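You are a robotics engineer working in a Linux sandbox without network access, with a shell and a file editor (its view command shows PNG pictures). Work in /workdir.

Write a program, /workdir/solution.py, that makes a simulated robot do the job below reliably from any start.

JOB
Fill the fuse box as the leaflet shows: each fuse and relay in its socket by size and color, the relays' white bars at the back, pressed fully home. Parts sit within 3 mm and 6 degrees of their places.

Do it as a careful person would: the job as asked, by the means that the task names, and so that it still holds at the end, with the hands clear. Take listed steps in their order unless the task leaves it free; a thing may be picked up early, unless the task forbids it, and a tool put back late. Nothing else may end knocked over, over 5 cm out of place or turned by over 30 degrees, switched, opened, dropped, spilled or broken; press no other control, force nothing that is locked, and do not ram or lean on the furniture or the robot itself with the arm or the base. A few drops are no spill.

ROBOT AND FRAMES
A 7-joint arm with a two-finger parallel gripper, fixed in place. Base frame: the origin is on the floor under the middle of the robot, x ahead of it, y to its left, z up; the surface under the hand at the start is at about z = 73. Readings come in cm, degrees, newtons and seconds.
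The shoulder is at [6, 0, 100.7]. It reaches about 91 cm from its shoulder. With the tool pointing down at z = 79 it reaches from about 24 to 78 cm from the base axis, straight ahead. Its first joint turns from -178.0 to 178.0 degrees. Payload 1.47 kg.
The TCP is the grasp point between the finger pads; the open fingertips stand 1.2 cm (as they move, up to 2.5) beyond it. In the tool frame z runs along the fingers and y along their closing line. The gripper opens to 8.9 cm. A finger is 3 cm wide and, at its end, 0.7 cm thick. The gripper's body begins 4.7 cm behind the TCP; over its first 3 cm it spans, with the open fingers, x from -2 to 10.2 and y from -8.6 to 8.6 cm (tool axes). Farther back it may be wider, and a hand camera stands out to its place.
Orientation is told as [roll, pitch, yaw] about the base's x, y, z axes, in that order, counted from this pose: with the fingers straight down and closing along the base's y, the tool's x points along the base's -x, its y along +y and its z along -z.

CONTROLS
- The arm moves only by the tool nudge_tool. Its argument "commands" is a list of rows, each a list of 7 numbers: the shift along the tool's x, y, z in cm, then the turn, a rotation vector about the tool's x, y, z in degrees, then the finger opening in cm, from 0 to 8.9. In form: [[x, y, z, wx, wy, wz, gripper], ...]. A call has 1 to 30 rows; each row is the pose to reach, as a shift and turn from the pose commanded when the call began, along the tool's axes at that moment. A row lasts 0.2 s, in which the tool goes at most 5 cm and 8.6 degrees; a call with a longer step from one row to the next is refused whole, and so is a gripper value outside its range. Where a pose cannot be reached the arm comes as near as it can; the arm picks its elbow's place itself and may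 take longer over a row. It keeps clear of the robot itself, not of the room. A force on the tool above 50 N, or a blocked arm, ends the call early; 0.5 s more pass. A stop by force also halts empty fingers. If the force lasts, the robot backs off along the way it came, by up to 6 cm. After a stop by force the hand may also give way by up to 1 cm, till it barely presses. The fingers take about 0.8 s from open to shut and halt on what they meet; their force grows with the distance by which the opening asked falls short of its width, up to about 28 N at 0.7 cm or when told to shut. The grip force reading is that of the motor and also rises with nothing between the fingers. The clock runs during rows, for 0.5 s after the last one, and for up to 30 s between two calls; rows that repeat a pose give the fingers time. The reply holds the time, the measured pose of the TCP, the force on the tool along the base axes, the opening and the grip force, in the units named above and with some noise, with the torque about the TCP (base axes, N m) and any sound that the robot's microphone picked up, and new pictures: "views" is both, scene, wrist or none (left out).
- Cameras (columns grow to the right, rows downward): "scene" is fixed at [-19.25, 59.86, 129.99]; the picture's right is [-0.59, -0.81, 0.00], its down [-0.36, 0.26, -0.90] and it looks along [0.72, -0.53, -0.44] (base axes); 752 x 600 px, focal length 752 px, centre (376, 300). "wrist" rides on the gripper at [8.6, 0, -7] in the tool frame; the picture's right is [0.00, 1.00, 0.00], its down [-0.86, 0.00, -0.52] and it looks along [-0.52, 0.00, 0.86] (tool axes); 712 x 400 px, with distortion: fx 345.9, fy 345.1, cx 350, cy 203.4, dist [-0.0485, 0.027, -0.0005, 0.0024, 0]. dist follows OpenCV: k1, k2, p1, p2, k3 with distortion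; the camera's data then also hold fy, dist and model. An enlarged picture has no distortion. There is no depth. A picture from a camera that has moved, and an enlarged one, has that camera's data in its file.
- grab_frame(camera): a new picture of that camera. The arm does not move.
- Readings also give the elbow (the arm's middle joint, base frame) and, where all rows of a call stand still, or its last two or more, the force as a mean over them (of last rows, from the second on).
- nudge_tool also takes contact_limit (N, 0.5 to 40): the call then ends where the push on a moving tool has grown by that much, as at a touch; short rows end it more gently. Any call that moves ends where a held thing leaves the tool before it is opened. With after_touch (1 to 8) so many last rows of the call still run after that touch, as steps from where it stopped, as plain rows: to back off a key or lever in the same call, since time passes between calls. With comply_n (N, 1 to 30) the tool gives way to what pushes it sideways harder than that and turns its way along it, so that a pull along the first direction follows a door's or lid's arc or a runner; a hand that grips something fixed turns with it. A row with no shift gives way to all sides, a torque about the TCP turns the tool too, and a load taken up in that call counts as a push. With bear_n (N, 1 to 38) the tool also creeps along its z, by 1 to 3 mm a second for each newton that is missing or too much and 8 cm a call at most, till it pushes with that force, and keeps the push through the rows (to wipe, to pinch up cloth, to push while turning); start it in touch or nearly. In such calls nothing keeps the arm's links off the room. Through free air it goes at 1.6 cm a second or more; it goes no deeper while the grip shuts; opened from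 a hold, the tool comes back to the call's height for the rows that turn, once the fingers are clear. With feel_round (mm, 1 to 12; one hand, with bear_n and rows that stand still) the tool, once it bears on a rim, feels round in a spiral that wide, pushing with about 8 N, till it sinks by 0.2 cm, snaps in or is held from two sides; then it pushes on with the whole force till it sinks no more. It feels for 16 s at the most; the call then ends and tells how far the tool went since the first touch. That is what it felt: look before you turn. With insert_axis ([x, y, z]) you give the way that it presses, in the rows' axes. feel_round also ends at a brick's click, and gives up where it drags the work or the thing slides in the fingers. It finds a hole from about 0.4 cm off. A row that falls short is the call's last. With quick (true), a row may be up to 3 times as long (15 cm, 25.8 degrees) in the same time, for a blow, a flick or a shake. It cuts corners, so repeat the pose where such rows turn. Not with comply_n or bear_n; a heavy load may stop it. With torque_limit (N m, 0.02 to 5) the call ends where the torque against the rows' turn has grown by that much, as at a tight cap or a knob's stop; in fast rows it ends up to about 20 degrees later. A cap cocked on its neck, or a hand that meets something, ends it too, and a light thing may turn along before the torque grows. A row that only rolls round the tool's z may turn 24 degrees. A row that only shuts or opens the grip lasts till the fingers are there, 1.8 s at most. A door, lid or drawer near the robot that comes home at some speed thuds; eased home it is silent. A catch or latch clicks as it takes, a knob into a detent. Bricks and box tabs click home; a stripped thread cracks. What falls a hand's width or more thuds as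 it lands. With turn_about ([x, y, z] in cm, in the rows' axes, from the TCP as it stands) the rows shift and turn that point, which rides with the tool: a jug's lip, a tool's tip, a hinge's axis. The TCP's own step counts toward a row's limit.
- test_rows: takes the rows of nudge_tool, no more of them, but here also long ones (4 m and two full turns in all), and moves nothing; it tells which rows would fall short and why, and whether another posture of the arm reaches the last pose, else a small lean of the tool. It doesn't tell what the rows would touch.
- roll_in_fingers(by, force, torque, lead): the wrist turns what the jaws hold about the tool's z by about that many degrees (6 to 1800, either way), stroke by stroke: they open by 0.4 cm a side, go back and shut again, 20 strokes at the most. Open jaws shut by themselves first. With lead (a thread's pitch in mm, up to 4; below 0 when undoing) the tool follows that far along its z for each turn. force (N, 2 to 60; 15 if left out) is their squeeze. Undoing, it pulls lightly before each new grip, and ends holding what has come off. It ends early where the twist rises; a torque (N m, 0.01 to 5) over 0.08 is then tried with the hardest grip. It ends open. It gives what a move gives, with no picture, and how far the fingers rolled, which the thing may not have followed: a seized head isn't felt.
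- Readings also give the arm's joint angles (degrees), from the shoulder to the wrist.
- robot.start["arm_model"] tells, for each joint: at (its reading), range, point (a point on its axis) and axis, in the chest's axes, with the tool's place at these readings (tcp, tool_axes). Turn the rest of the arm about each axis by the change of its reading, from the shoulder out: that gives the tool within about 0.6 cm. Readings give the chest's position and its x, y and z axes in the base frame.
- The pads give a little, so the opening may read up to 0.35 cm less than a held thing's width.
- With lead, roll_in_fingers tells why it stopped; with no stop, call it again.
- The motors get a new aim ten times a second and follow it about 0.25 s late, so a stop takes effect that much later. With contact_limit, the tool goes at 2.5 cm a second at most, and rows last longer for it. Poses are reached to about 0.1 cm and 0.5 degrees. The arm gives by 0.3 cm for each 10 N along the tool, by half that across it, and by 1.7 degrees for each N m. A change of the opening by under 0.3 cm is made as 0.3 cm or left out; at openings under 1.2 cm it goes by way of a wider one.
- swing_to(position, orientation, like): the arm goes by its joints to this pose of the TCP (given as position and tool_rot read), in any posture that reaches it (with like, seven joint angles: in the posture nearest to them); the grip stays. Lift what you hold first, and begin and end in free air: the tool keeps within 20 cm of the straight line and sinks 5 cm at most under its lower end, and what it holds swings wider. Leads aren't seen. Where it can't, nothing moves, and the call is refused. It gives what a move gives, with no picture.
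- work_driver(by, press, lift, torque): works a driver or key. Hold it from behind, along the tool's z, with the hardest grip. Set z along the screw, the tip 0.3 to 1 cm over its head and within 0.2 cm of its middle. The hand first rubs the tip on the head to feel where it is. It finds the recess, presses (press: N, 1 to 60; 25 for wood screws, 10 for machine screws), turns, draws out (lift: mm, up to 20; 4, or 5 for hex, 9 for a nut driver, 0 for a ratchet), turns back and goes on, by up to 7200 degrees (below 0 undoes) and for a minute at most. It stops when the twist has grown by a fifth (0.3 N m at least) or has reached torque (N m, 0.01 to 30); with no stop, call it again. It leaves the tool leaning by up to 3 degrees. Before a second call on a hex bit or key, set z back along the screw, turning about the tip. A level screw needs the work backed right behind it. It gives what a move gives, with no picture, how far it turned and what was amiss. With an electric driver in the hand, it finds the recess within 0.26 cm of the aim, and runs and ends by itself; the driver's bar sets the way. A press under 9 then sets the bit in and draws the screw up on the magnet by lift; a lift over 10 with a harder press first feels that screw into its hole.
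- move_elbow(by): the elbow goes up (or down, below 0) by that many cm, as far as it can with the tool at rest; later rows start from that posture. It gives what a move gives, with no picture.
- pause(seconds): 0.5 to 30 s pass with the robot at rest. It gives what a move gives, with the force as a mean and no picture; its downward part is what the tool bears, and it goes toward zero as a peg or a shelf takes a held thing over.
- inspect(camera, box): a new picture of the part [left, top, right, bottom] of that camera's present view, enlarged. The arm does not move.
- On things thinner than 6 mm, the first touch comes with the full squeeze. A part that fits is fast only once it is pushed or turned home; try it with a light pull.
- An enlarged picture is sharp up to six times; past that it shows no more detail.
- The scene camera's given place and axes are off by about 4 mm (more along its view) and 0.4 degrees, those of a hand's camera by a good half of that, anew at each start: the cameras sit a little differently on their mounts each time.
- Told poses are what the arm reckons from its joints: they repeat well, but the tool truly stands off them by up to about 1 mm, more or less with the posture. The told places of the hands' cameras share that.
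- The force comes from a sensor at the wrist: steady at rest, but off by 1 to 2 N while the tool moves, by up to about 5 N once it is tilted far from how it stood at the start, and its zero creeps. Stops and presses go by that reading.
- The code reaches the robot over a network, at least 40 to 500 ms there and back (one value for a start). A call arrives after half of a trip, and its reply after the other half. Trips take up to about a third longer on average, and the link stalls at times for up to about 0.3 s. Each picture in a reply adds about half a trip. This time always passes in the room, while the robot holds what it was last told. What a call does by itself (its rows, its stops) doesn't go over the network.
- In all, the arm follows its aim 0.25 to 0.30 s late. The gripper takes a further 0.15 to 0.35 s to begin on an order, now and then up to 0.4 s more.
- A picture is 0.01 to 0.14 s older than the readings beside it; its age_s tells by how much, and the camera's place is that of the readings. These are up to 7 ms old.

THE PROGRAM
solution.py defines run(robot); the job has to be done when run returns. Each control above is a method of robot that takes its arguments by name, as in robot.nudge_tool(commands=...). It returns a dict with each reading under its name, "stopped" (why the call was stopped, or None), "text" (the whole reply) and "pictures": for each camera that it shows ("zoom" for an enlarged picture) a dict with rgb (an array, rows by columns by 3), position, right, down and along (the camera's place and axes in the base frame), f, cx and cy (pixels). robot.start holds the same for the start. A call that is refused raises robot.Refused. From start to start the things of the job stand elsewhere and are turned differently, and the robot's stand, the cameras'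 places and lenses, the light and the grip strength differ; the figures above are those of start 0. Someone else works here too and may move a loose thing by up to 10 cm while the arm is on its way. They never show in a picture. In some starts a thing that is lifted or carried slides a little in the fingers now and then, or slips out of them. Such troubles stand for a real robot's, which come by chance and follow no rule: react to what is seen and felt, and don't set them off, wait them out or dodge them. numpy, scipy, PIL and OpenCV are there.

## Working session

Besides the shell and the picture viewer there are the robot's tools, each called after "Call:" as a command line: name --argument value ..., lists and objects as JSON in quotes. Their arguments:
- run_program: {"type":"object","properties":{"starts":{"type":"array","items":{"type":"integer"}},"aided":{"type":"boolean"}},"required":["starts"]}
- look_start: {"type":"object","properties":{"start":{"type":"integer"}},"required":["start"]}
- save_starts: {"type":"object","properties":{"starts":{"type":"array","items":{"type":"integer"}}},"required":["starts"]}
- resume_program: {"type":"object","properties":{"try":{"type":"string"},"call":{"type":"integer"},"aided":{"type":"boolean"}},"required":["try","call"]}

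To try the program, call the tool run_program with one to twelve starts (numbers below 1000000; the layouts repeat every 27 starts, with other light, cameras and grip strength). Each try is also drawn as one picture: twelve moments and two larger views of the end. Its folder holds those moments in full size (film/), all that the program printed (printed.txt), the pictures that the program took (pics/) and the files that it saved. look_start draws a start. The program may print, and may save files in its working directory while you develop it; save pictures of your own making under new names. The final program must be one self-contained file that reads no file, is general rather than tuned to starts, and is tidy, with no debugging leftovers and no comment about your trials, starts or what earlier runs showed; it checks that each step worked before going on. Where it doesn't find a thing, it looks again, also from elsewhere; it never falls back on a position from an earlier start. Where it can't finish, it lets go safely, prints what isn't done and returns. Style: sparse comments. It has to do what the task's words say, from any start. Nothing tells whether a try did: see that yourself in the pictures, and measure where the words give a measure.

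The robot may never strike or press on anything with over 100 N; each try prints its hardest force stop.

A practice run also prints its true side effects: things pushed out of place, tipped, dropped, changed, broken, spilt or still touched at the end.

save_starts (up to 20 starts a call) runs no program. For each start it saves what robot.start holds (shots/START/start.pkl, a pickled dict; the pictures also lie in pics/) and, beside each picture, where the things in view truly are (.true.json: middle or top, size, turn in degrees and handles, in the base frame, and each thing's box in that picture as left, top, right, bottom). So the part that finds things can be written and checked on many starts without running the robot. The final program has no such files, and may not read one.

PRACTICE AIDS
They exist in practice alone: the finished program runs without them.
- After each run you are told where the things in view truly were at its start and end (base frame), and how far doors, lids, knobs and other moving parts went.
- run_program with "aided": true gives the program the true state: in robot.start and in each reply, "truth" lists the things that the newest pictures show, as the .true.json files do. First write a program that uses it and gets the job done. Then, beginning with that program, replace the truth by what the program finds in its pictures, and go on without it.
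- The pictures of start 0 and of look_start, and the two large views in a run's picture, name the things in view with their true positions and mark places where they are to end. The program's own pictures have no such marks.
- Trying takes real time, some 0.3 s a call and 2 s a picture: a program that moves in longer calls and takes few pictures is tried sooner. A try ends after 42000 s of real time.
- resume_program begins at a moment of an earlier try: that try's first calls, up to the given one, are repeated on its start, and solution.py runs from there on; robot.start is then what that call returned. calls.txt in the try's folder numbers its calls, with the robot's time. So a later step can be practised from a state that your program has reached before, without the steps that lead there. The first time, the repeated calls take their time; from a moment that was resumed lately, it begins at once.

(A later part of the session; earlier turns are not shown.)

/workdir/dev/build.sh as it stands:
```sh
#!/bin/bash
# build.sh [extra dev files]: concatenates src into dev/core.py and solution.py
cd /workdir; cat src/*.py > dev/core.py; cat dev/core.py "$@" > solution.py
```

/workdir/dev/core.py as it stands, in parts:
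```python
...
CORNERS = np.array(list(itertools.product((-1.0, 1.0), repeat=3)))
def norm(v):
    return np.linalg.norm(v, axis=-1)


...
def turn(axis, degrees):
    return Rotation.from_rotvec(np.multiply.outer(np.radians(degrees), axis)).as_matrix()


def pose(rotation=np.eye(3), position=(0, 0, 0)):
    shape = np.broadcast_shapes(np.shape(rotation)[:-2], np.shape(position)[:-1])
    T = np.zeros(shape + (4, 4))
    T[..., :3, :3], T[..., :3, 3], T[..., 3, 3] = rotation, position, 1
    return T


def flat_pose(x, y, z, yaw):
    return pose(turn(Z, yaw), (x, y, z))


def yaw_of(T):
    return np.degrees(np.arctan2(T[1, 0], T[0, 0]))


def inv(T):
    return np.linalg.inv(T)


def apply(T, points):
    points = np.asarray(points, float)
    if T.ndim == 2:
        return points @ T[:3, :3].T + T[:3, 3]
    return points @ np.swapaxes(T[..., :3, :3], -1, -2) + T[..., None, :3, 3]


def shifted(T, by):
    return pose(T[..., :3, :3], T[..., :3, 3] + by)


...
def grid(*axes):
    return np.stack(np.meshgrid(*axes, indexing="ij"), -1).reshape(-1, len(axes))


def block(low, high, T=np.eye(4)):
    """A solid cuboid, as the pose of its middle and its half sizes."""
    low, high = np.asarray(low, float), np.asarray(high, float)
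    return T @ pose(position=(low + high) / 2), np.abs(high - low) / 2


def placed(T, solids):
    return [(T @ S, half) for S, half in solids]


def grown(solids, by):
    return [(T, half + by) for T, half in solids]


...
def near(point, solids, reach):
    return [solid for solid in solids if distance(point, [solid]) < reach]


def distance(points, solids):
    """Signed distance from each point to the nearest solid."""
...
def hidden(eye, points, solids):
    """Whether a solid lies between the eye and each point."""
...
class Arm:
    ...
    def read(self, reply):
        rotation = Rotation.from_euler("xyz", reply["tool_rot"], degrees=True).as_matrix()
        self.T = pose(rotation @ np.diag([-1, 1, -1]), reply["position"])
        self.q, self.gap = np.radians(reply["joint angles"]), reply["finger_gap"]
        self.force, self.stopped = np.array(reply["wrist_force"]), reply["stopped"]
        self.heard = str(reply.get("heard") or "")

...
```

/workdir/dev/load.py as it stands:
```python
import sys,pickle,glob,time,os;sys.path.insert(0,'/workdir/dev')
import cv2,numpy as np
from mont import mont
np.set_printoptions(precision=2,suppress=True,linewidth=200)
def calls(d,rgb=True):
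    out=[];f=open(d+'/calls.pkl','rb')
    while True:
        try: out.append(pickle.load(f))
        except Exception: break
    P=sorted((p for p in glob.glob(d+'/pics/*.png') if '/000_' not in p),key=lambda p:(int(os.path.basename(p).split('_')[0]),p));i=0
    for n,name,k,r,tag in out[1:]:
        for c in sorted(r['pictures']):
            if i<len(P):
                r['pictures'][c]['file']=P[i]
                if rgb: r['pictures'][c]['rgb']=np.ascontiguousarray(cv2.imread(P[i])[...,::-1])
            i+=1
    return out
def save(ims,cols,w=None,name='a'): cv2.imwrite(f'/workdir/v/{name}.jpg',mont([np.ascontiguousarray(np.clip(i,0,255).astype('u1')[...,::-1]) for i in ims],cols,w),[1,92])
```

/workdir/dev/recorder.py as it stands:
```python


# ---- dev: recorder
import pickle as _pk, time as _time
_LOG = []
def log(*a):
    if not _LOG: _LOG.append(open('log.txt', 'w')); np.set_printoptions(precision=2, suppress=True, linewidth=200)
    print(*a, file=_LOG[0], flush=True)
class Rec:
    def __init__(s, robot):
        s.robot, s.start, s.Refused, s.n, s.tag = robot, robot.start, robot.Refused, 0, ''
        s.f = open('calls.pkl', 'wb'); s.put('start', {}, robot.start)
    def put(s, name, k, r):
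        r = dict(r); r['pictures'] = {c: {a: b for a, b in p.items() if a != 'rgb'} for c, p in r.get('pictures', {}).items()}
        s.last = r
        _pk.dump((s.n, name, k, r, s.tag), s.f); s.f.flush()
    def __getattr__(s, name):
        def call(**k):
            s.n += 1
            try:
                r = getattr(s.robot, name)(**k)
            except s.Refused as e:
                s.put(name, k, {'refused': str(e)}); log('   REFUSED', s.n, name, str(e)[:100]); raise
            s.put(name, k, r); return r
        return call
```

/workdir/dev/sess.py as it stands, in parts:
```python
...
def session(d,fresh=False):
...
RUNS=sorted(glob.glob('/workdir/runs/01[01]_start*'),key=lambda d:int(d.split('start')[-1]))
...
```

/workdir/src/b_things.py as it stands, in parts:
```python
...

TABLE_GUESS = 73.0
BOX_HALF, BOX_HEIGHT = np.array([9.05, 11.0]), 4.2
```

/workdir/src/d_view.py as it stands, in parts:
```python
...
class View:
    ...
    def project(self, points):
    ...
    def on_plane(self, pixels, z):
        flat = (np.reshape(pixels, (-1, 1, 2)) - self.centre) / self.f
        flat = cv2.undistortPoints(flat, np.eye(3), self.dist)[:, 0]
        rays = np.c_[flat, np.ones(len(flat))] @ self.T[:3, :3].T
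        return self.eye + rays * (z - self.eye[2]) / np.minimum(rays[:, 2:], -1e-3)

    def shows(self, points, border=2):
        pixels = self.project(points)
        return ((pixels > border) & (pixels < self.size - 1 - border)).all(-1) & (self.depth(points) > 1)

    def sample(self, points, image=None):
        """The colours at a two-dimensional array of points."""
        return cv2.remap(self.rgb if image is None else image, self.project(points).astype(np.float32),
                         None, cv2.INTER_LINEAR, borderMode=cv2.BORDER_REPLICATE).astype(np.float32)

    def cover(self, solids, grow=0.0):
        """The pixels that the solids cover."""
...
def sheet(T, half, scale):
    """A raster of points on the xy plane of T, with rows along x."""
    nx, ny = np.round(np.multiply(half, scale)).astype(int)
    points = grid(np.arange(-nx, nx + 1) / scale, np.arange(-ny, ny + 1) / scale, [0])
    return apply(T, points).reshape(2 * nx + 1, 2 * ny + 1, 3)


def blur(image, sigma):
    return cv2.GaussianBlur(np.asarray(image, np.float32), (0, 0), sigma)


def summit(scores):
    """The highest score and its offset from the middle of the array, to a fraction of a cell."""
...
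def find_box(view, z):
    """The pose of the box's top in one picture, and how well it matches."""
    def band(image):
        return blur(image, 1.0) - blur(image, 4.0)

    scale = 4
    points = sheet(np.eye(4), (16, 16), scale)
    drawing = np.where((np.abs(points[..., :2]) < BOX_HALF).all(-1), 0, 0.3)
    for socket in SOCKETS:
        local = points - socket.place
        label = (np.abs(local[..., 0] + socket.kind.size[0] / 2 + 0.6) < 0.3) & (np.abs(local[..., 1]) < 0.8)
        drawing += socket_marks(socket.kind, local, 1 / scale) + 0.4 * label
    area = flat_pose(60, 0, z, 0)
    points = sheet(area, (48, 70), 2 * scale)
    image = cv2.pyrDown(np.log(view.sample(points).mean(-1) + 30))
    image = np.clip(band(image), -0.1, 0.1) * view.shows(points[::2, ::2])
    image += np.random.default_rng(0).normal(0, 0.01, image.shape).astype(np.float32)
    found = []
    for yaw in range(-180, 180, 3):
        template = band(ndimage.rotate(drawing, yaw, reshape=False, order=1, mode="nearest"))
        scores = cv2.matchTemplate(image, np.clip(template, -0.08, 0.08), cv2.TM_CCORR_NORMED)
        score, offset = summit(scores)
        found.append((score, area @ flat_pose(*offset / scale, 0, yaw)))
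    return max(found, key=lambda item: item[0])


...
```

View /workdir/v/a.jpg

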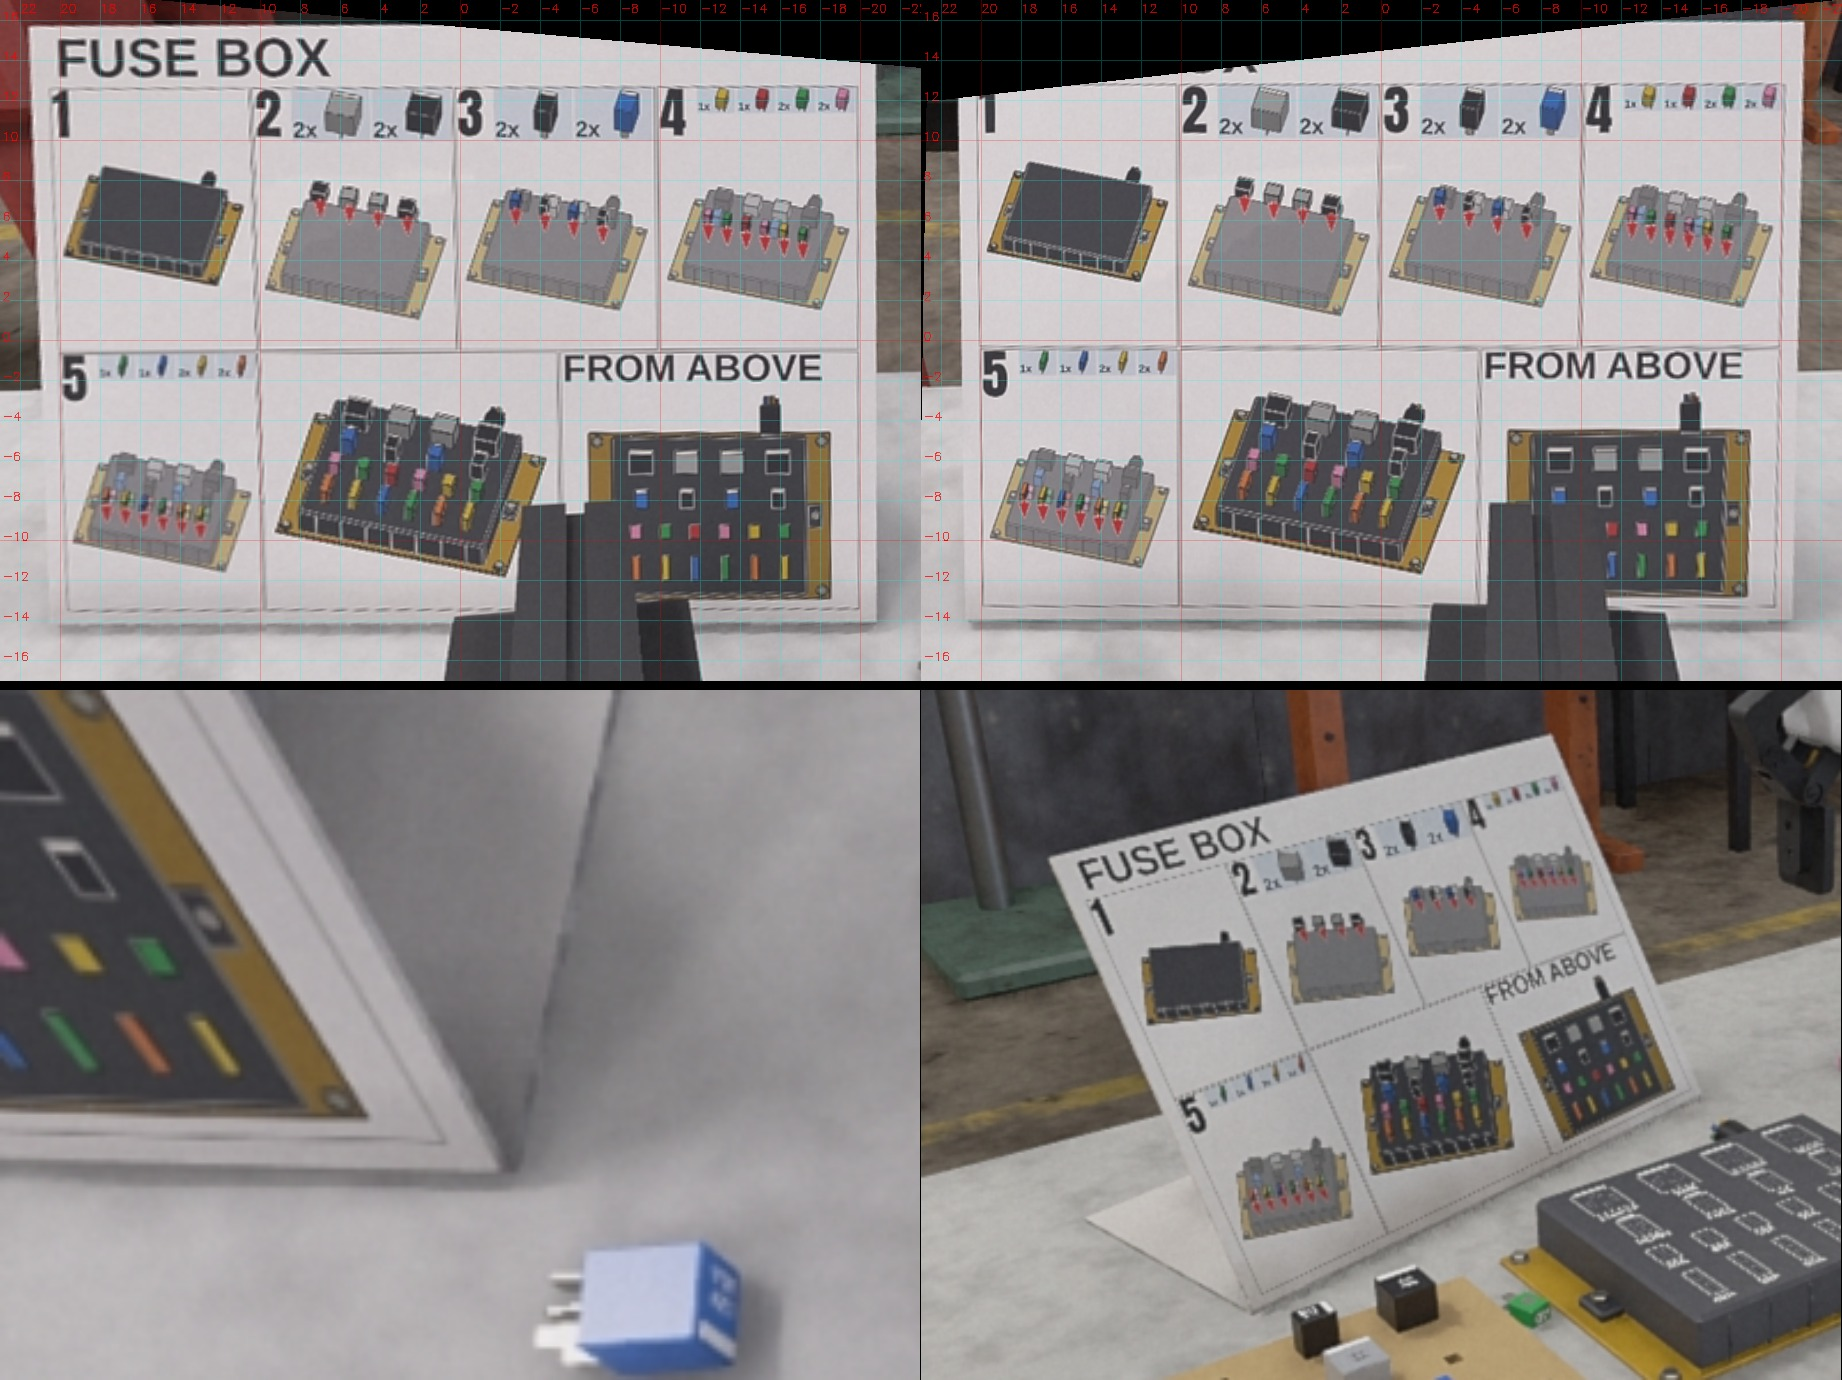

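```bash
cd /workdir && python - <<'E'
s=open('src/b_things.py').read()
a=s.index("TABLE_GUESS")
s=s[:a]+'''HUES = {"red": 0, "orange": 25, "yellow": 51, "green": 135, "blue": 217, "pink": 330}

# The box is told from the middle of its top, a tray likewise, the leaflet from its lower edge.
TABLE_GUESS, BOX_HEIGHT, TRAY_HEIGHT = 73.0, 4.23, 1.8
HOUSING = block((-9.3, -11, -BOX_HEIGHT), (9.3, 11, -0.03))
PLATE = block((-9.65, -13.8, -BOX_HEIGHT), (9.65, 13.8, -3.73))
FITTINGS = [block((9, -8.2, -3.3), (13.9, -5.8, -0.75)),
            *(block((-1.4, 11 * y, -3.8), (1.4, 12.9 * y, -3.0)) for y in (-1, 1)),
            *(block((-0.55, 11.5 * y, -3.8), (0.55, 12.6 * y, -2.5)) for y in (-1, 1)),
            *(block((8 * x, 12.2 * y, -3.8), (9.2 * x, 13.4 * y, -3.1)) for x in (-1, 1) for y in (-1, 1))]
TRAY = block((-7.9, -10.8, -TRAY_HEIGHT), (7.9, 10.8, 0))
PAGE = pose(turn(Y, -60), (0, 0, 0.3))
LEAFLET = [block((-0.3, -21.2, -0.5), (30, 21.2, 0.1), PAGE), block((0, -21.2, 0), (22, 21.2, 0.3))]
# The leaflet's pictures: x, y, height, width, turn, darkness.
PANELS = ((19.7, 15.3, 4.9, 7.6, -10, 1), (18.2, 5.2, 4.6, 7.8, -10, 0.5), (18.3, -4.8, 4.6, 7.8, -10, 0.5),
          (18.3, -14.9, 4.6, 7.8, -10, 0.5), (5.2, 14.9, 4.6, 7.8, -10, 0.5), (6.2, 2.5, 7.2, 11.8, -10, 1),
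          (5.2, -12.5, 8.4, 12.1, 0, 1), (28.1, 13.3, 2, 13.5, 0, 0.45), (12.6, -11.6, 1.4, 13, 0, 0.45))


'''
open('src/b_things.py','w').write(s)
s=open('src/d_view.py').read()
s=s.replace("< BOX_HALF)","< HOUSING[1][:2] - 0.1)")
open('src/d_view.py','w').write(s)
E
cat > src/f_scene.py <<'E'
# ---------------------------------------------------------------- the scene

def find_leaflet(views, guess, reach):
    """The leaflet's pose within reach of a guess, and how well it matches."""
    points = grid(np.arange(0.6, 29.5, 1.5), np.arange(-20.25, 21, 1.5), [0])
    drawing = np.zeros(len(points))
    for x, y, a, b, yaw, darkness in PANELS:
        outside = distance(points, [(flat_pose(x, y, 0, yaw), np.array([a, b, 9]) / 2)])
        drawing -= darkness * np.clip(0.5 - outside / 0.8, 0, 1)
    points, best, step = apply(PAGE, points), guess, np.max(reach) / 14
    while True:
        steps = grid(*[np.arange(-r, r + 1e-6, s) for r, s in zip(reach, (0.7 * step, 0.7 * step, 2 * step))])
        poses = best @ pose(turn(Z, steps[:, 2]), steps * (1, 1, 0))
        scores, many = 0, apply(poses, points)
        for view in views:
            image = np.dstack([blur(view.rgb.mean(-1), 1 + step), ~view.cover(view.fingers, 0.3)])
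            image[[0, -1]] = image[:, [0, -1]] = 0
            shade, shown = np.moveaxis(view.sample(many, image), -1, 0)
            count = shown.sum(1, keepdims=True) + 1e-6
            a, b = (shown * (v - (shown * v).sum(1, keepdims=True) / count) for v in (shade, drawing))
            scores = scores + (a * b).sum(1) / (norm(a) * norm(b) + 1) * shown.mean(1)
        best, reach, step = poses[scores.argmax()], (step, step, 3 * step), step / 2.1
        if step < 0.08:
            return scores.max(), best


def tint(rgb):
    """A colour apart from its brightness."""
    logs = np.log(rgb + 0.08)
    return logs - logs.mean(-1, keepdims=True)


def disc(radius):
    return cv2.getStructuringElement(cv2.MORPH_ELLIPSE, (2 * radius + 1,) * 2)


def sharpness(image):
    gx, gy = np.gradient(blur(np.log(image + 40.0), 0.8), axis=(0, 1))
    return np.sqrt((gx ** 2 + gy ** 2).sum(-1))


class Scene:
    """What is known of the things on the table."""

    SCALE, HALF = 4, (50, 80)

    def __init__(self, box):
        self.box, self.table = box, box[2, 3] - BOX_HEIGHT
        self.leaflet, self.trays, self.parts, self.filled = None, [], [], {}
        self.raster = sheet(shifted(box, -Z * BOX_HEIGHT), self.HALF, self.SCALE)
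        self.white, self.top, self.print = None, None, None

    def seat(self, socket):
        return self.box @ pose(position=socket.place)

    @property
    def surfaces(self):
        return placed(self.box, [PLATE, HOUSING]) + [placed(T, [TRAY])[0] for T in self.trays]

    @property
    def furniture(self):
        stand = [] if self.leaflet is None else placed(self.leaflet, LEAFLET)
        return self.surfaces + placed(self.box, FITTINGS) + stand

    def solids(self, but=None):
        parts = [part for part in self.parts + list(self.filled.values()) if part is not but]
        return self.furniture + [solid for part in parts for solid in part.solids]

    def obstacles(self, but=None):
        return [block((-50, -200, self.table - 50), (200, 200, self.table))] + self.solids(but)

    def blockers(self, point, but=None):
        return grown(near(point, self.solids(but), 14), -0.08)

    def levels(self, point):
        """The heights on which a part near this point may rest, and whether they have holes."""
        found, covered = [], False
        for T, half in self.surfaces[::-1]:
            z = T[2, 3] + half[2]
            outside = distance(np.r_[point[:2], z], [(T, half + 9 * Z)])
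            if outside < 2 and not covered:
                found.append((z, z > self.table + 1))
                covered = outside < -2
        return found + [(self.table, False)] * (not covered)

    def mosaic(self, views, images, points):
        """The mean over the views of their images at the points; the last channel is the weight."""
        total = sum(view.sample(points, image.astype(np.float32)) * view.shows(points)[..., None]
                    for view, image in zip(views, images))
        return total[..., :-1] / np.maximum(total[..., -1:], 0.5), total[..., -1]

    def plan_view(self, views, height):
        """The colours on a level plane, as seen past the fingers, the box and the leaflet."""
        fixed = placed(self.box, [PLATE, HOUSING]) + placed(self.leaflet, LEAFLET)
        images = [np.dstack([view.rgb, np.ones(view.rgb.shape[:2])]) * ~view.cover(view.fingers + fixed, 0.3)[..., None]
                  for view in views]
        return self.mosaic(views, images, self.raster + Z * height)

    def find_table(self, views):
        colours, seen = self.plan_view(views, 0)
        self.white = np.median(colours[(seen > 0.9) & (norm(self.raster - self.box[:3, 3]) < 26)], 0)
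        colours = colours / self.white
        light = (norm(tint(colours)) < 0.08) & (colours.mean(-1) > 0.65)
        labels, count = ndimage.label(cv2.morphologyEx(light.astype(np.uint8), cv2.MORPH_OPEN, disc(8)))
        kept = np.isin(labels, labels[norm(self.raster - self.box[:3, 3]) < 45]) & (labels > 0)
        self.top = cv2.fillConvexPoly(np.zeros(kept.shape, np.uint8), cv2.convexHull(cv2.findNonZero(np.uint8(kept))), 1)

    def find_trays(self, views):
        colours, seen = self.plan_view(views, TRAY_HEIGHT)
        shade = tint(colours / self.white)
        votes = np.float32((norm(shade - (0.21, 0.04, -0.25)) < 0.15) * 1.0 - (norm(shade) < 0.08) * (seen > 0.9)) * self.top
        inside = distance(sheet(np.eye(4), (15, 15), self.SCALE), [(np.eye(4), TRAY[1])])
        drawing, self.trays = np.float32((inside < 0) * 2.0 - (inside < 1)), []
        templates = {yaw: ndimage.rotate(drawing, yaw, reshape=False, order=1) for yaw in range(0, 180, 2)}
        while True:
            score, offset, yaw = max(((*summit(cv2.matchTemplate(votes, template, cv2.TM_CCORR)), yaw)
                                      for yaw, template in templates.items()), key=lambda item: item[0])
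            if score < 0.45 * (inside < 0).sum():
                return
            T = self.box @ flat_pose(*offset / self.SCALE, TRAY_HEIGHT - BOX_HEIGHT, yaw)
            self.trays.append(T)
            votes[distance(self.raster, placed(T, [TRAY])) < 0.5] = -1

    def strange(self, view):
        """The pixels that the known things don't explain, and those that could show something."""
        image = blur(view.rgb, 0.7) / self.white
        shade, light = tint(image), image.mean(-1)
        plate, housing, *trays = self.surfaces
        rows, columns = np.nonzero(self.top - cv2.erode(self.top, disc(1)))
        known = self.solids()[len(self.surfaces):]
        open_ = ~view.cover(known + view.fingers, 0.4)
        pixels = grid(*[np.arange(n) for n in light.shape])[:, ::-1]
        cells = (apply(inv(self.box), view.on_plane(pixels, self.table))[:, :2] + self.HALF) * self.SCALE
        open_ &= ndimage.map_coordinates(cv2.erode(self.top, disc(5)), cells.T, order=0).reshape(light.shape) > 0
        bare, wide = ~view.cover(self.surfaces, 0.4), ~view.cover([(T, half - (0.3, 0.3, 0)) for T, half in self.surfaces])
        plain = wide & (norm(shade) < 0.11) & (light > 0.42)
        plain |= view.cover([housing], 0.3) & (norm(shade) < 0.16)
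        for solids, limit in (([plate], 0.16), (trays, 0.16)):
            own = view.cover(solids) & ~view.cover([housing]) & open_
            if own.any():
                like = norm(shade - np.median(shade[own], 0)) < limit
                plain |= view.cover(solids, 0.3) & like
        odd = cv2.morphologyEx(np.uint8(~plain & open_), cv2.MORPH_OPEN, disc(3)) > 0
        sharp = cv2.dilate(np.uint8((sharpness(view.rgb) > 0.045) & bare & open_), disc(2)) > 0
        return np.dstack([(odd | sharp) & open_, open_])

    def spots(self, views):
        """The places where the views show something unknown, the plainest first."""
        points = self.raster + 0.8 * Z
        for T, half in self.surfaces:
            points[distance(self.raster, [(T, half + Z)]) < 0, 2] = T[2, 3] + half[2] + 0.8
        odd = blur(self.mosaic(views, [self.strange(view) for view in views], points)[0][..., 0], 0.8 * self.SCALE)
        peaks = (odd > 0.12) & (odd == cv2.dilate(odd, disc(2 * self.SCALE)))
        self.odd = odd
        return list(points[peaks][np.argsort(-odd[peaks])])


E
dev/build.sh dev/recorder.py dev/collect.py; cd dev; cat >> sess.py <<'E'
def scene_of(s,fresh=False):
    V=[v for v in s.views if v.tag=='survey'];fn=s.d+'/scene.pkl';sc=Scene(s.box)
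    if os.path.exists(fn) and not fresh: sc.leaflet,sc.white,sc.top,sc.trays=pickle.load(open(fn,'rb'));return sc,V
    t0=time.time();L=[v for v in s.views if v.tag=='leaf' and v.cam=='wrist']
    q,sc.leaflet=find_leaflet(L,s.box@pose(position=(22,0,-BOX_HEIGHT)),(14,35,35));t1=time.time()
    sc.find_table(V);sc.find_trays(V)
    print(s.d[-8:],round(q,2),sc.leaflet[:3,3]-s.box[:3,3],round(yaw_of(sc.leaflet),1),sc.white,[(T[:2,3].round(1).tolist(),round(yaw_of(T))) for T in sc.trays],round(t1-t0,1),round(time.time()-t1,1))
    pickle.dump((sc.leaflet,sc.white,sc.top,sc.trays),open(fn,'wb'));return sc,V
def wire(im,v,solids,col=(255,0,255)):
    for T,h in solids:
        P=apply(T,CORNERS*h)
        for i in range(8):
            for j in range(i):
                if bin(i^j).count('1')==1:
                    L=np.linspace(P[i],P[j],12);L=L[v.shows(L,-30)]
                    if len(L)>1: cv2.polylines(im,[(v.project(L)*16).astype('i4')],False,col,1,cv2.LINE_AA,4)
    return im
E
cat > t11.py <<'E'
from sess import *
s=session('/workdir/runs/'+sys.argv[1]);sc,V=scene_of(s,True);ims=[]
t0=time.time();sp=sc.spots(V);print(len(sp),time.time()-t0)
for v in V:
    m=sc.strange(v);im=v.rgb.copy();im[~m[...,1]]//=2;im[m[...,0]]=im[m[...,0]]//2+np.uint8([127,0,0]);wire(im,v,sc.furniture,(0,255,255))
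    for p in sp: cv2.circle(im,tuple(v.project(p).astype(int).tolist()),3,(0,255,0),-1)
    ims.append(im)
save(ims,3,660)
E
python t11.py 011_start5
```

```text
1_start5 1.44 [15.8  -3.61 -4.23] -7.0 [171.65 156.17 156.1 ] [([63.4, -33.6], 0), ([63.6, 23.4], 0)] 1.7 1.8
36 1.621121883392334
```

View /workdir/v/a.jpg

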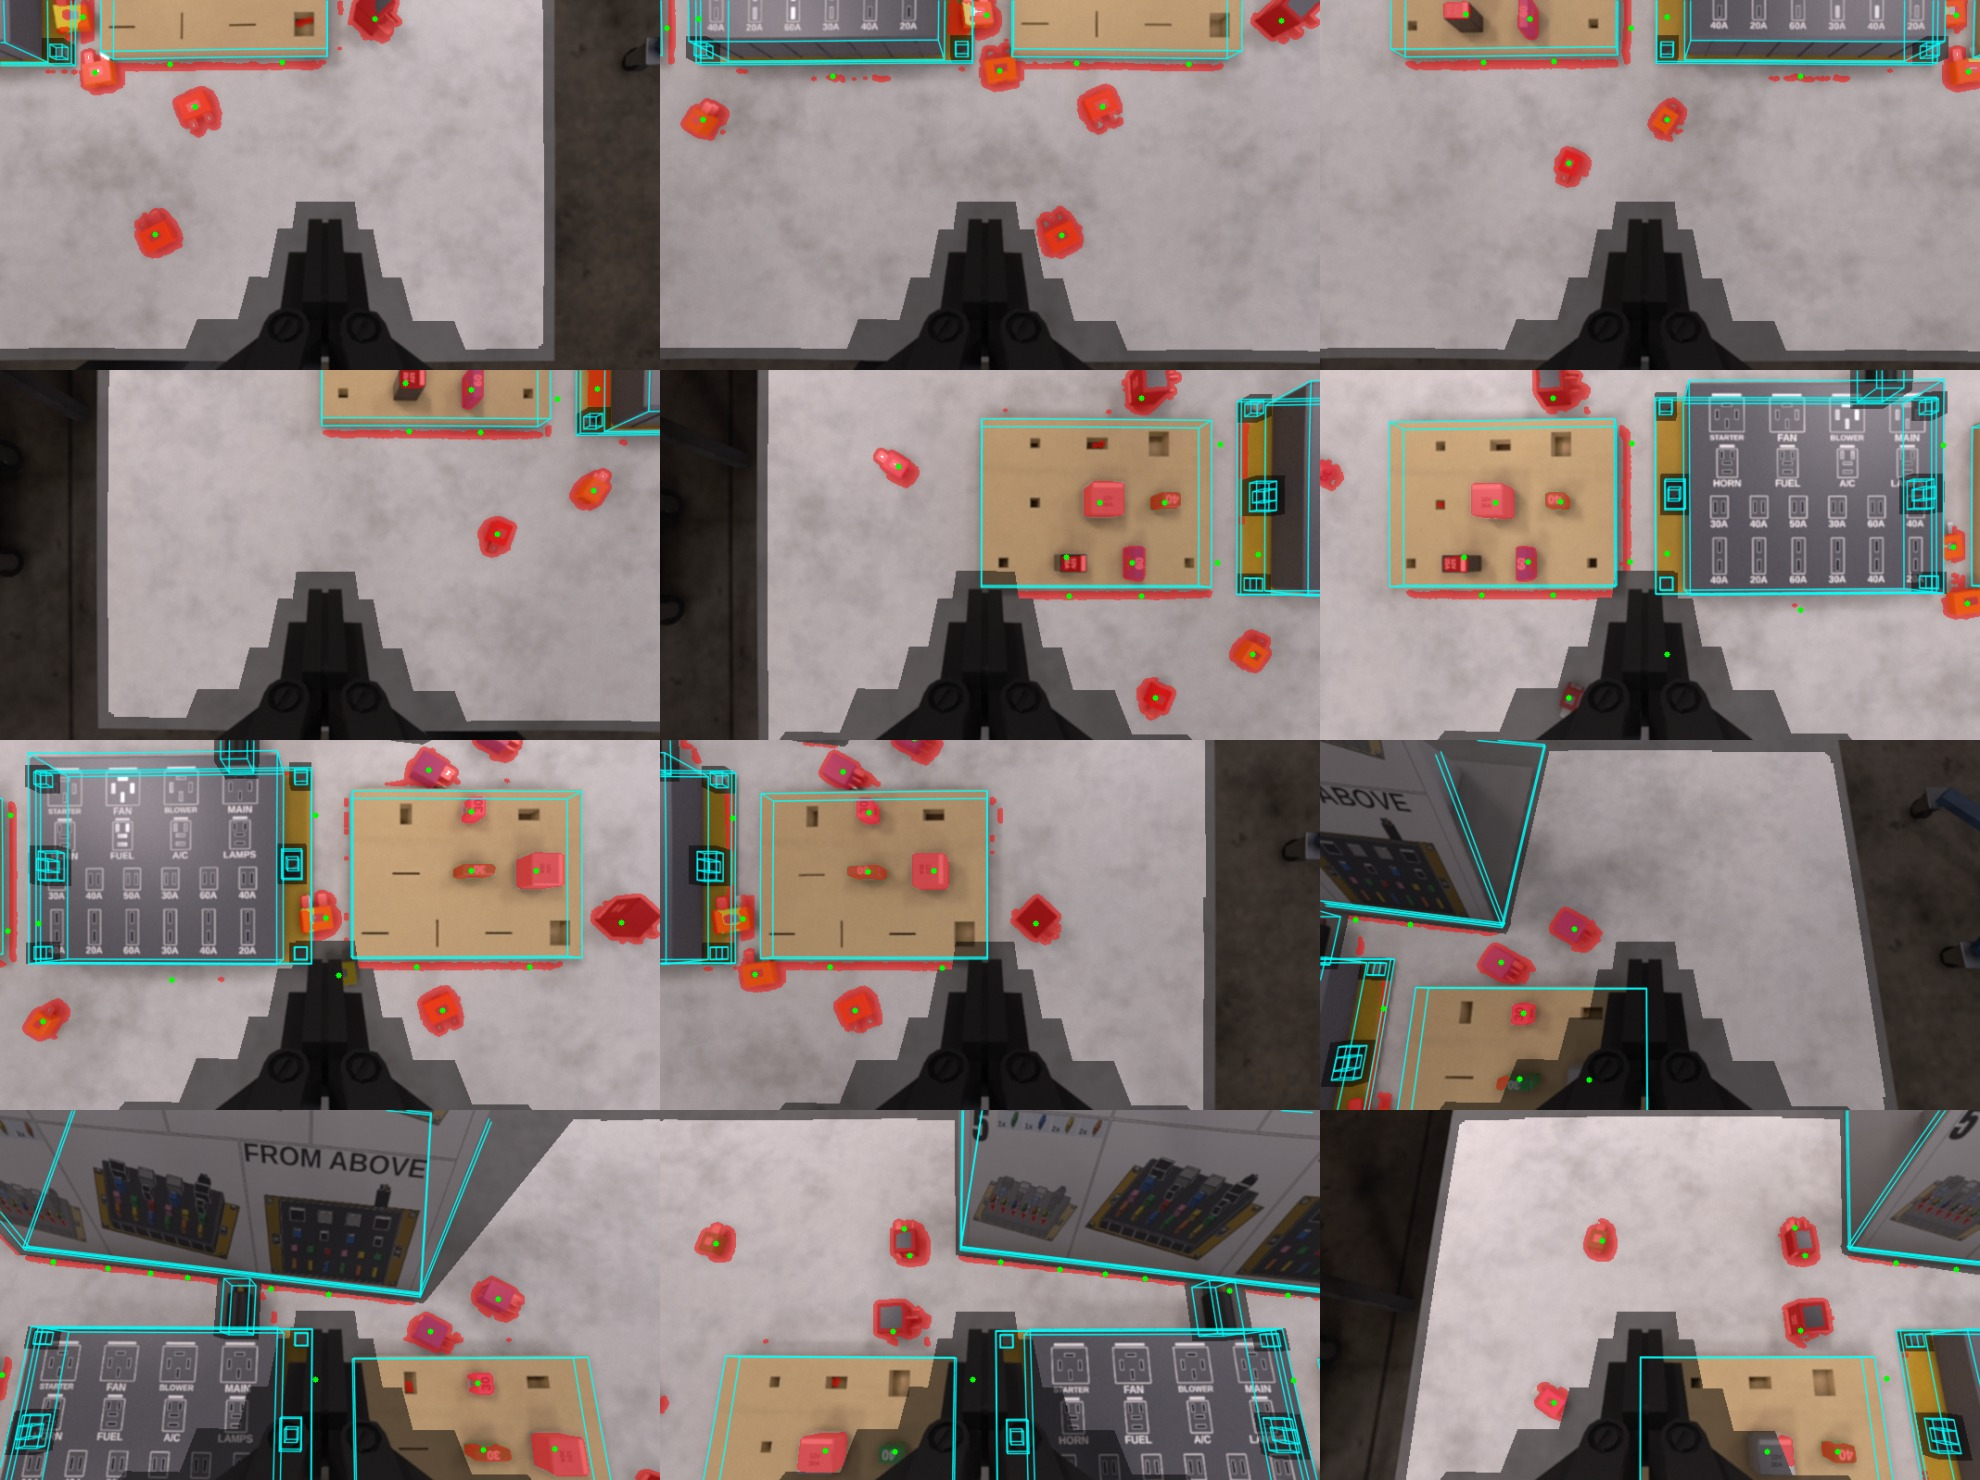

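```bash
cd /workdir && python - <<'E'
s=open('src/f_scene.py').read()
a=s.index("def sharpness");b=s.index("class Scene")
s=s[:a]+'''def crisp(rgb):
    """The pixels on edges that are too sharp for a shadow's."""
    fine, coarse = (np.sqrt(sum((g ** 2).sum(-1) for g in np.gradient(blur(np.log(rgb + 40.0), sigma), axis=(0, 1))))
                    for sigma in (0.8, 2.5))
    return (fine > 0.035) & (fine > 1.6 * coarse)


'''+s[b:]
s=s.replace("(sharpness(view.rgb) > 0.045)","crisp(view.rgb)")
s=s.replace('''        for solids, limit in (([plate], 0.16), (trays, 0.16)):
            own = view.cover(solids) & ~view.cover([housing]) & open_
            if own.any():
                like = norm(shade - np.median(shade[own], 0)) < limit
                plain |= view.cover(solids, 0.3) & like
''','''        plain |= view.cover(trays, 0.3) & (norm(shade - TAN) < 0.16) & (light > 0.3)
        plain |= view.cover([plate], 0.3) & (np.abs(hue(image) - 41) < 7) & (light > 0.2)
''').replace("(0.21, 0.04, -0.25)","TAN")
s=s.replace('''def disc(''','''def hue(rgb):
    return cv2.cvtColor(np.float32(rgb).reshape(-1, 1, 3), cv2.COLOR_RGB2HSV)[..., 0].reshape(np.shape(rgb)[:-1])


def disc(''')
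open('src/f_scene.py','w').write(s)
s=open('src/b_things.py').read()
s=s.replace('"pink": 330}\n','"pink": 330}\nTAN = np.array([0.21, 0.04, -0.25])\n')
open('src/b_things.py','w').write(s)
E
dev/build.sh dev/recorder.py dev/collect.py; cd dev; cat > t12.py <<'E'
from sess import *
cv2.setNumThreads(1)
for d in RUNS[int(sys.argv[1])::2]:
    s=session(d);sc,V=scene_of(s)
    sp=sc.spots(V);P=[t for t in s.truth];c=np.array([t['centre'] for t in P]);o=''
    for p in sp:
        i,j=((apply(inv(sc.box),p)[:2]+sc.HALF)*sc.SCALE).round().astype(int);e=norm(c[:,:2]-p[:2]).min()
        o+=f'{sc.odd[i,j]*100:.0f}'+('' if e<1.2 else '~' if e<2 else 'F')+' '
    print(d[-8:],len(P),o,[ (t['name'],t['centre']) for t in P if norm(np.array(sp)[:,:2]-t['centre'][:2]).min()>1.3])
    pl=apply(sc.box,grid([-6,-4,4,6],[-12.5,12.5],[-3.73]))[None];tr=apply(sc.trays[0],grid([-7,7],[-10,10],[0]))[None]
    print('   plate hue',np.concatenate([hue(v.sample(pl)/sc.white)[0][v.shows(pl[0])&~hidden(v.eye,pl[0],v.fingers+sc.surfaces[1:])] for v in V]).round()[::4],'tan',np.median(np.concatenate([tint(v.sample(tr)/sc.white)[0][v.shows(tr[0])] for v in V]),0))
E
export OMP_NUM_THREADS=1; python t12.py 0 > /tmp/o1 & python t12.py 1 > /tmp/o2; wait; cat /tmp/o1 /tmp/o2
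```

```text
1_start0 1.48 [18.77  9.26 -4.23] 11.4 [179.69 175.51 170.46] [([58.5, -28.6], 0), ([58.3, 28.5], 0)] 2.0 1.8
1_start0 16 96 95 95 94 93 91 88 88 85 85 82 81 77 76F 74F 69~ 63F 55F 53F 52 42F 42 39F 18F 14F 13F  [('black small relay', [41.8, 31.8, 73.8])]
   plate hue [51. 46. 45. 46. 50. 48.] tan [ 0.16  0.05 -0.22]
1_start2 1.55 [24.65  6.96 -4.23] -2.9 [184.92 179.27 180.8 ] [([50.6, -31.8], 0), ([58.4, 28.3], 0)] 1.8 1.7
1_start2 16 95 94 92 91 89F 87 87 87 85 84F 84 83 82 80 60 58 57F 48 47 45F 43F 43F 40F 28F 23F 18F  []
   plate hue [46. 45. 53. 46. 44. 46. 46. 45.] tan [ 0.16  0.05 -0.21]
1_start4 1.5 [20.35 -1.76 -4.23] -6.1 [165.92 153.77 142.46] [([58.4, -28.5], 0), ([58.4, 28.5], 0)] 1.5 1.6
1_start4 17 94 94 94 94 94 94 88 87F 85 79 76 70 67 62 60F 59 59 56 52 44F 18F 18F 17F 17F 15F 13F  []
   plate hue [48. 45. 46. 45. 46. 48. 47.] tan [ 0.16  0.05 -0.21]
1_start6 1.45 [17.67  4.36 -4.23] -14.2 [163.6  160.71 161.72] [([58.4, -23.5], 0), ([58.2, 33.4], 0)] 1.7 1.7
1_start6 17 97 94 94 94 93 89 89F 88 85 82 82 74 72 71 68F 63 61F 60 60F 54F 52 51F 47 41F 22F 19F 18F 16F 15F 13F 12F 12F  []
   plate hue [54. 48. 49. 45. 54. 55. 47. 47.] tan [ 0.15  0.05 -0.21]
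_start11 1.53 [20.68 10.11 -4.23] 7.2 [145.86 142.37 141.75] [([63.4, -28.5], 0), ([55.8, 29.2], 4)] 1.6 1.7
_start11 17 96 95 94 94 89 88 87F 83 78 77 77 64F 64 63 60 57F 52 50 42 39F 33F 32 24F 24F 14F  []
   plate hue [106.  46. 343. 225.  45.  47. 341.] tan [ 0.17  0.05 -0.21]
_start16 1.5 [19.43  1.49 -4.23] -1.8 [167.82 164.16 163.51] [([63.3, -18.4], 0), ([63.4, 38.5], 0)] 2.0 1.7
_start16 16 95 94 94 94 93 91 90F 89 86 84 82 75~ 69 64~ 58 55F 53 51F 48F 43 43 42F 42F 29F 22F 17F 14F  [('black large relay', [79.7, 36.8, 74.4])]
   plate hue [47. 45. 44. 47. 46. 46.] tan [ 0.17  0.05 -0.22]
_start19 1.57 [ 20.3  -10.01  -4.23] -6.8 [168.67 161.87 157.96] [([58.4, 28.5], 0), ([58.4, -28.5], 0)] 1.5 1.5
_start19 17 95 94 94 93 88 87F 86F 85 82 81 80 78 77 77 73 63 61 59 57F 56F 45 41F 13F  []
   plate hue [47. 45. 46. 44. 46. 47. 48.] tan [ 0.16  0.06 -0.22]
0_start1 1.48 [16.99 -9.13 -4.23] 3.9 [167.92 154.03 145.39] [([63.4, -28.5], 0), ([63.3, 28.5], 0)] 1.6 1.4
0_start1 16 96 94 88F 88 88 87 86F 85 85 85 84 82 77 76 63F 60 57 56F 55 52 38F 37F 27F 16F 16F 13F  []
   plate hue [47. 46. 47.] tan [ 0.16  0.05 -0.21]
1_start3 1.5 [20.17 -6.69 -4.23] 13.8 [178.07 160.91 149.91] [([63.3, -33.5], 0), ([63.9, 22.1], 0)] 2.1 1.6
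1_start3 16 98 94 94 90F 89 88 88 87F 87 86 84 84 83 75 59 58F 57 56F 54~ 53 53F 52F 47 37F  []
   plate hue [47. 46. 46. 44. 45. 47. 46.] tan [ 0.17  0.06 -0.22]
1_start5 20 95 94 94 93 93 87 87 84 84 84 83 82 76 75 68 65~ 62~ 61 61 59 45 26F 25F 23F 18F 17F 16F 14F 14F  []
   plate hue [54. 44. 46. 45. 47. 55. 48.] tan [ 0.15  0.05 -0.21]
1_start7 1.49 [20.37  6.53 -4.23] 0.8 [147.51 141.72 137.32] [([62.0, -26.5], 4), ([63.5, 28.5], 0)] 1.6 1.6
1_start7 16 95 95 94 94 92 91 89F 88F 87 85 85 83 61 61 59 55F 51 50 45F 41 29F 29F 28F 24F 14F 14F 13F  []
   plate hue [48. 46. 47. 45. 46. 48. 48.] tan [ 0.16  0.05 -0.21]
_start14 1.5 [20.85  1.   -4.23] 11.9 [192.45 178.07 172.08] [([68.3, 18.5], 0), ([68.5, -38.4], 0)] 1.5 1.7
_start14 16 94 93 93 92 90F 90F 88F 87 86 85 83 80 79 76 76 60 60F 60 58 55F 42 19F 13F  []
   plate hue [47. 46. 46. 44. 46. 47. 47.] tan [ 0.16  0.05 -0.21]
_start18 1.56 [21.07 -9.62 -4.23] -4.7 [190.32 190.26 190.02] [([68.5, 28.4], 0), ([67.4, -33.1], 0)] 1.5 1.4
_start18 16 97 95 94 93 93 90 89F 87 87 86 85 83 82 77 72F 60F 55F 55F 53 44F 44 39F 33F 19F 16F  [('black small relay', [60.5, 28.2, 75.6])]
   plate hue [46. 45. 46.] tan [ 0.16  0.05 -0.21]
_start26 1.52 [20.06  0.09 -4.23] -8.9 [176.67 174.12 176.91] [([58.4, -33.5], 0), ([58.4, 23.4], 0)] 1.1 1.6
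_start26 16 96 96 94 93 90F 89 88F 88 83 83 81 76 73 66~ 60 59 57F 55~ 46F 43 42F 41F 37F 29F 26F  []
   plate hue [47. 46. 46. 46. 47. 48.] tan [ 0.16  0.06 -0.21]
```

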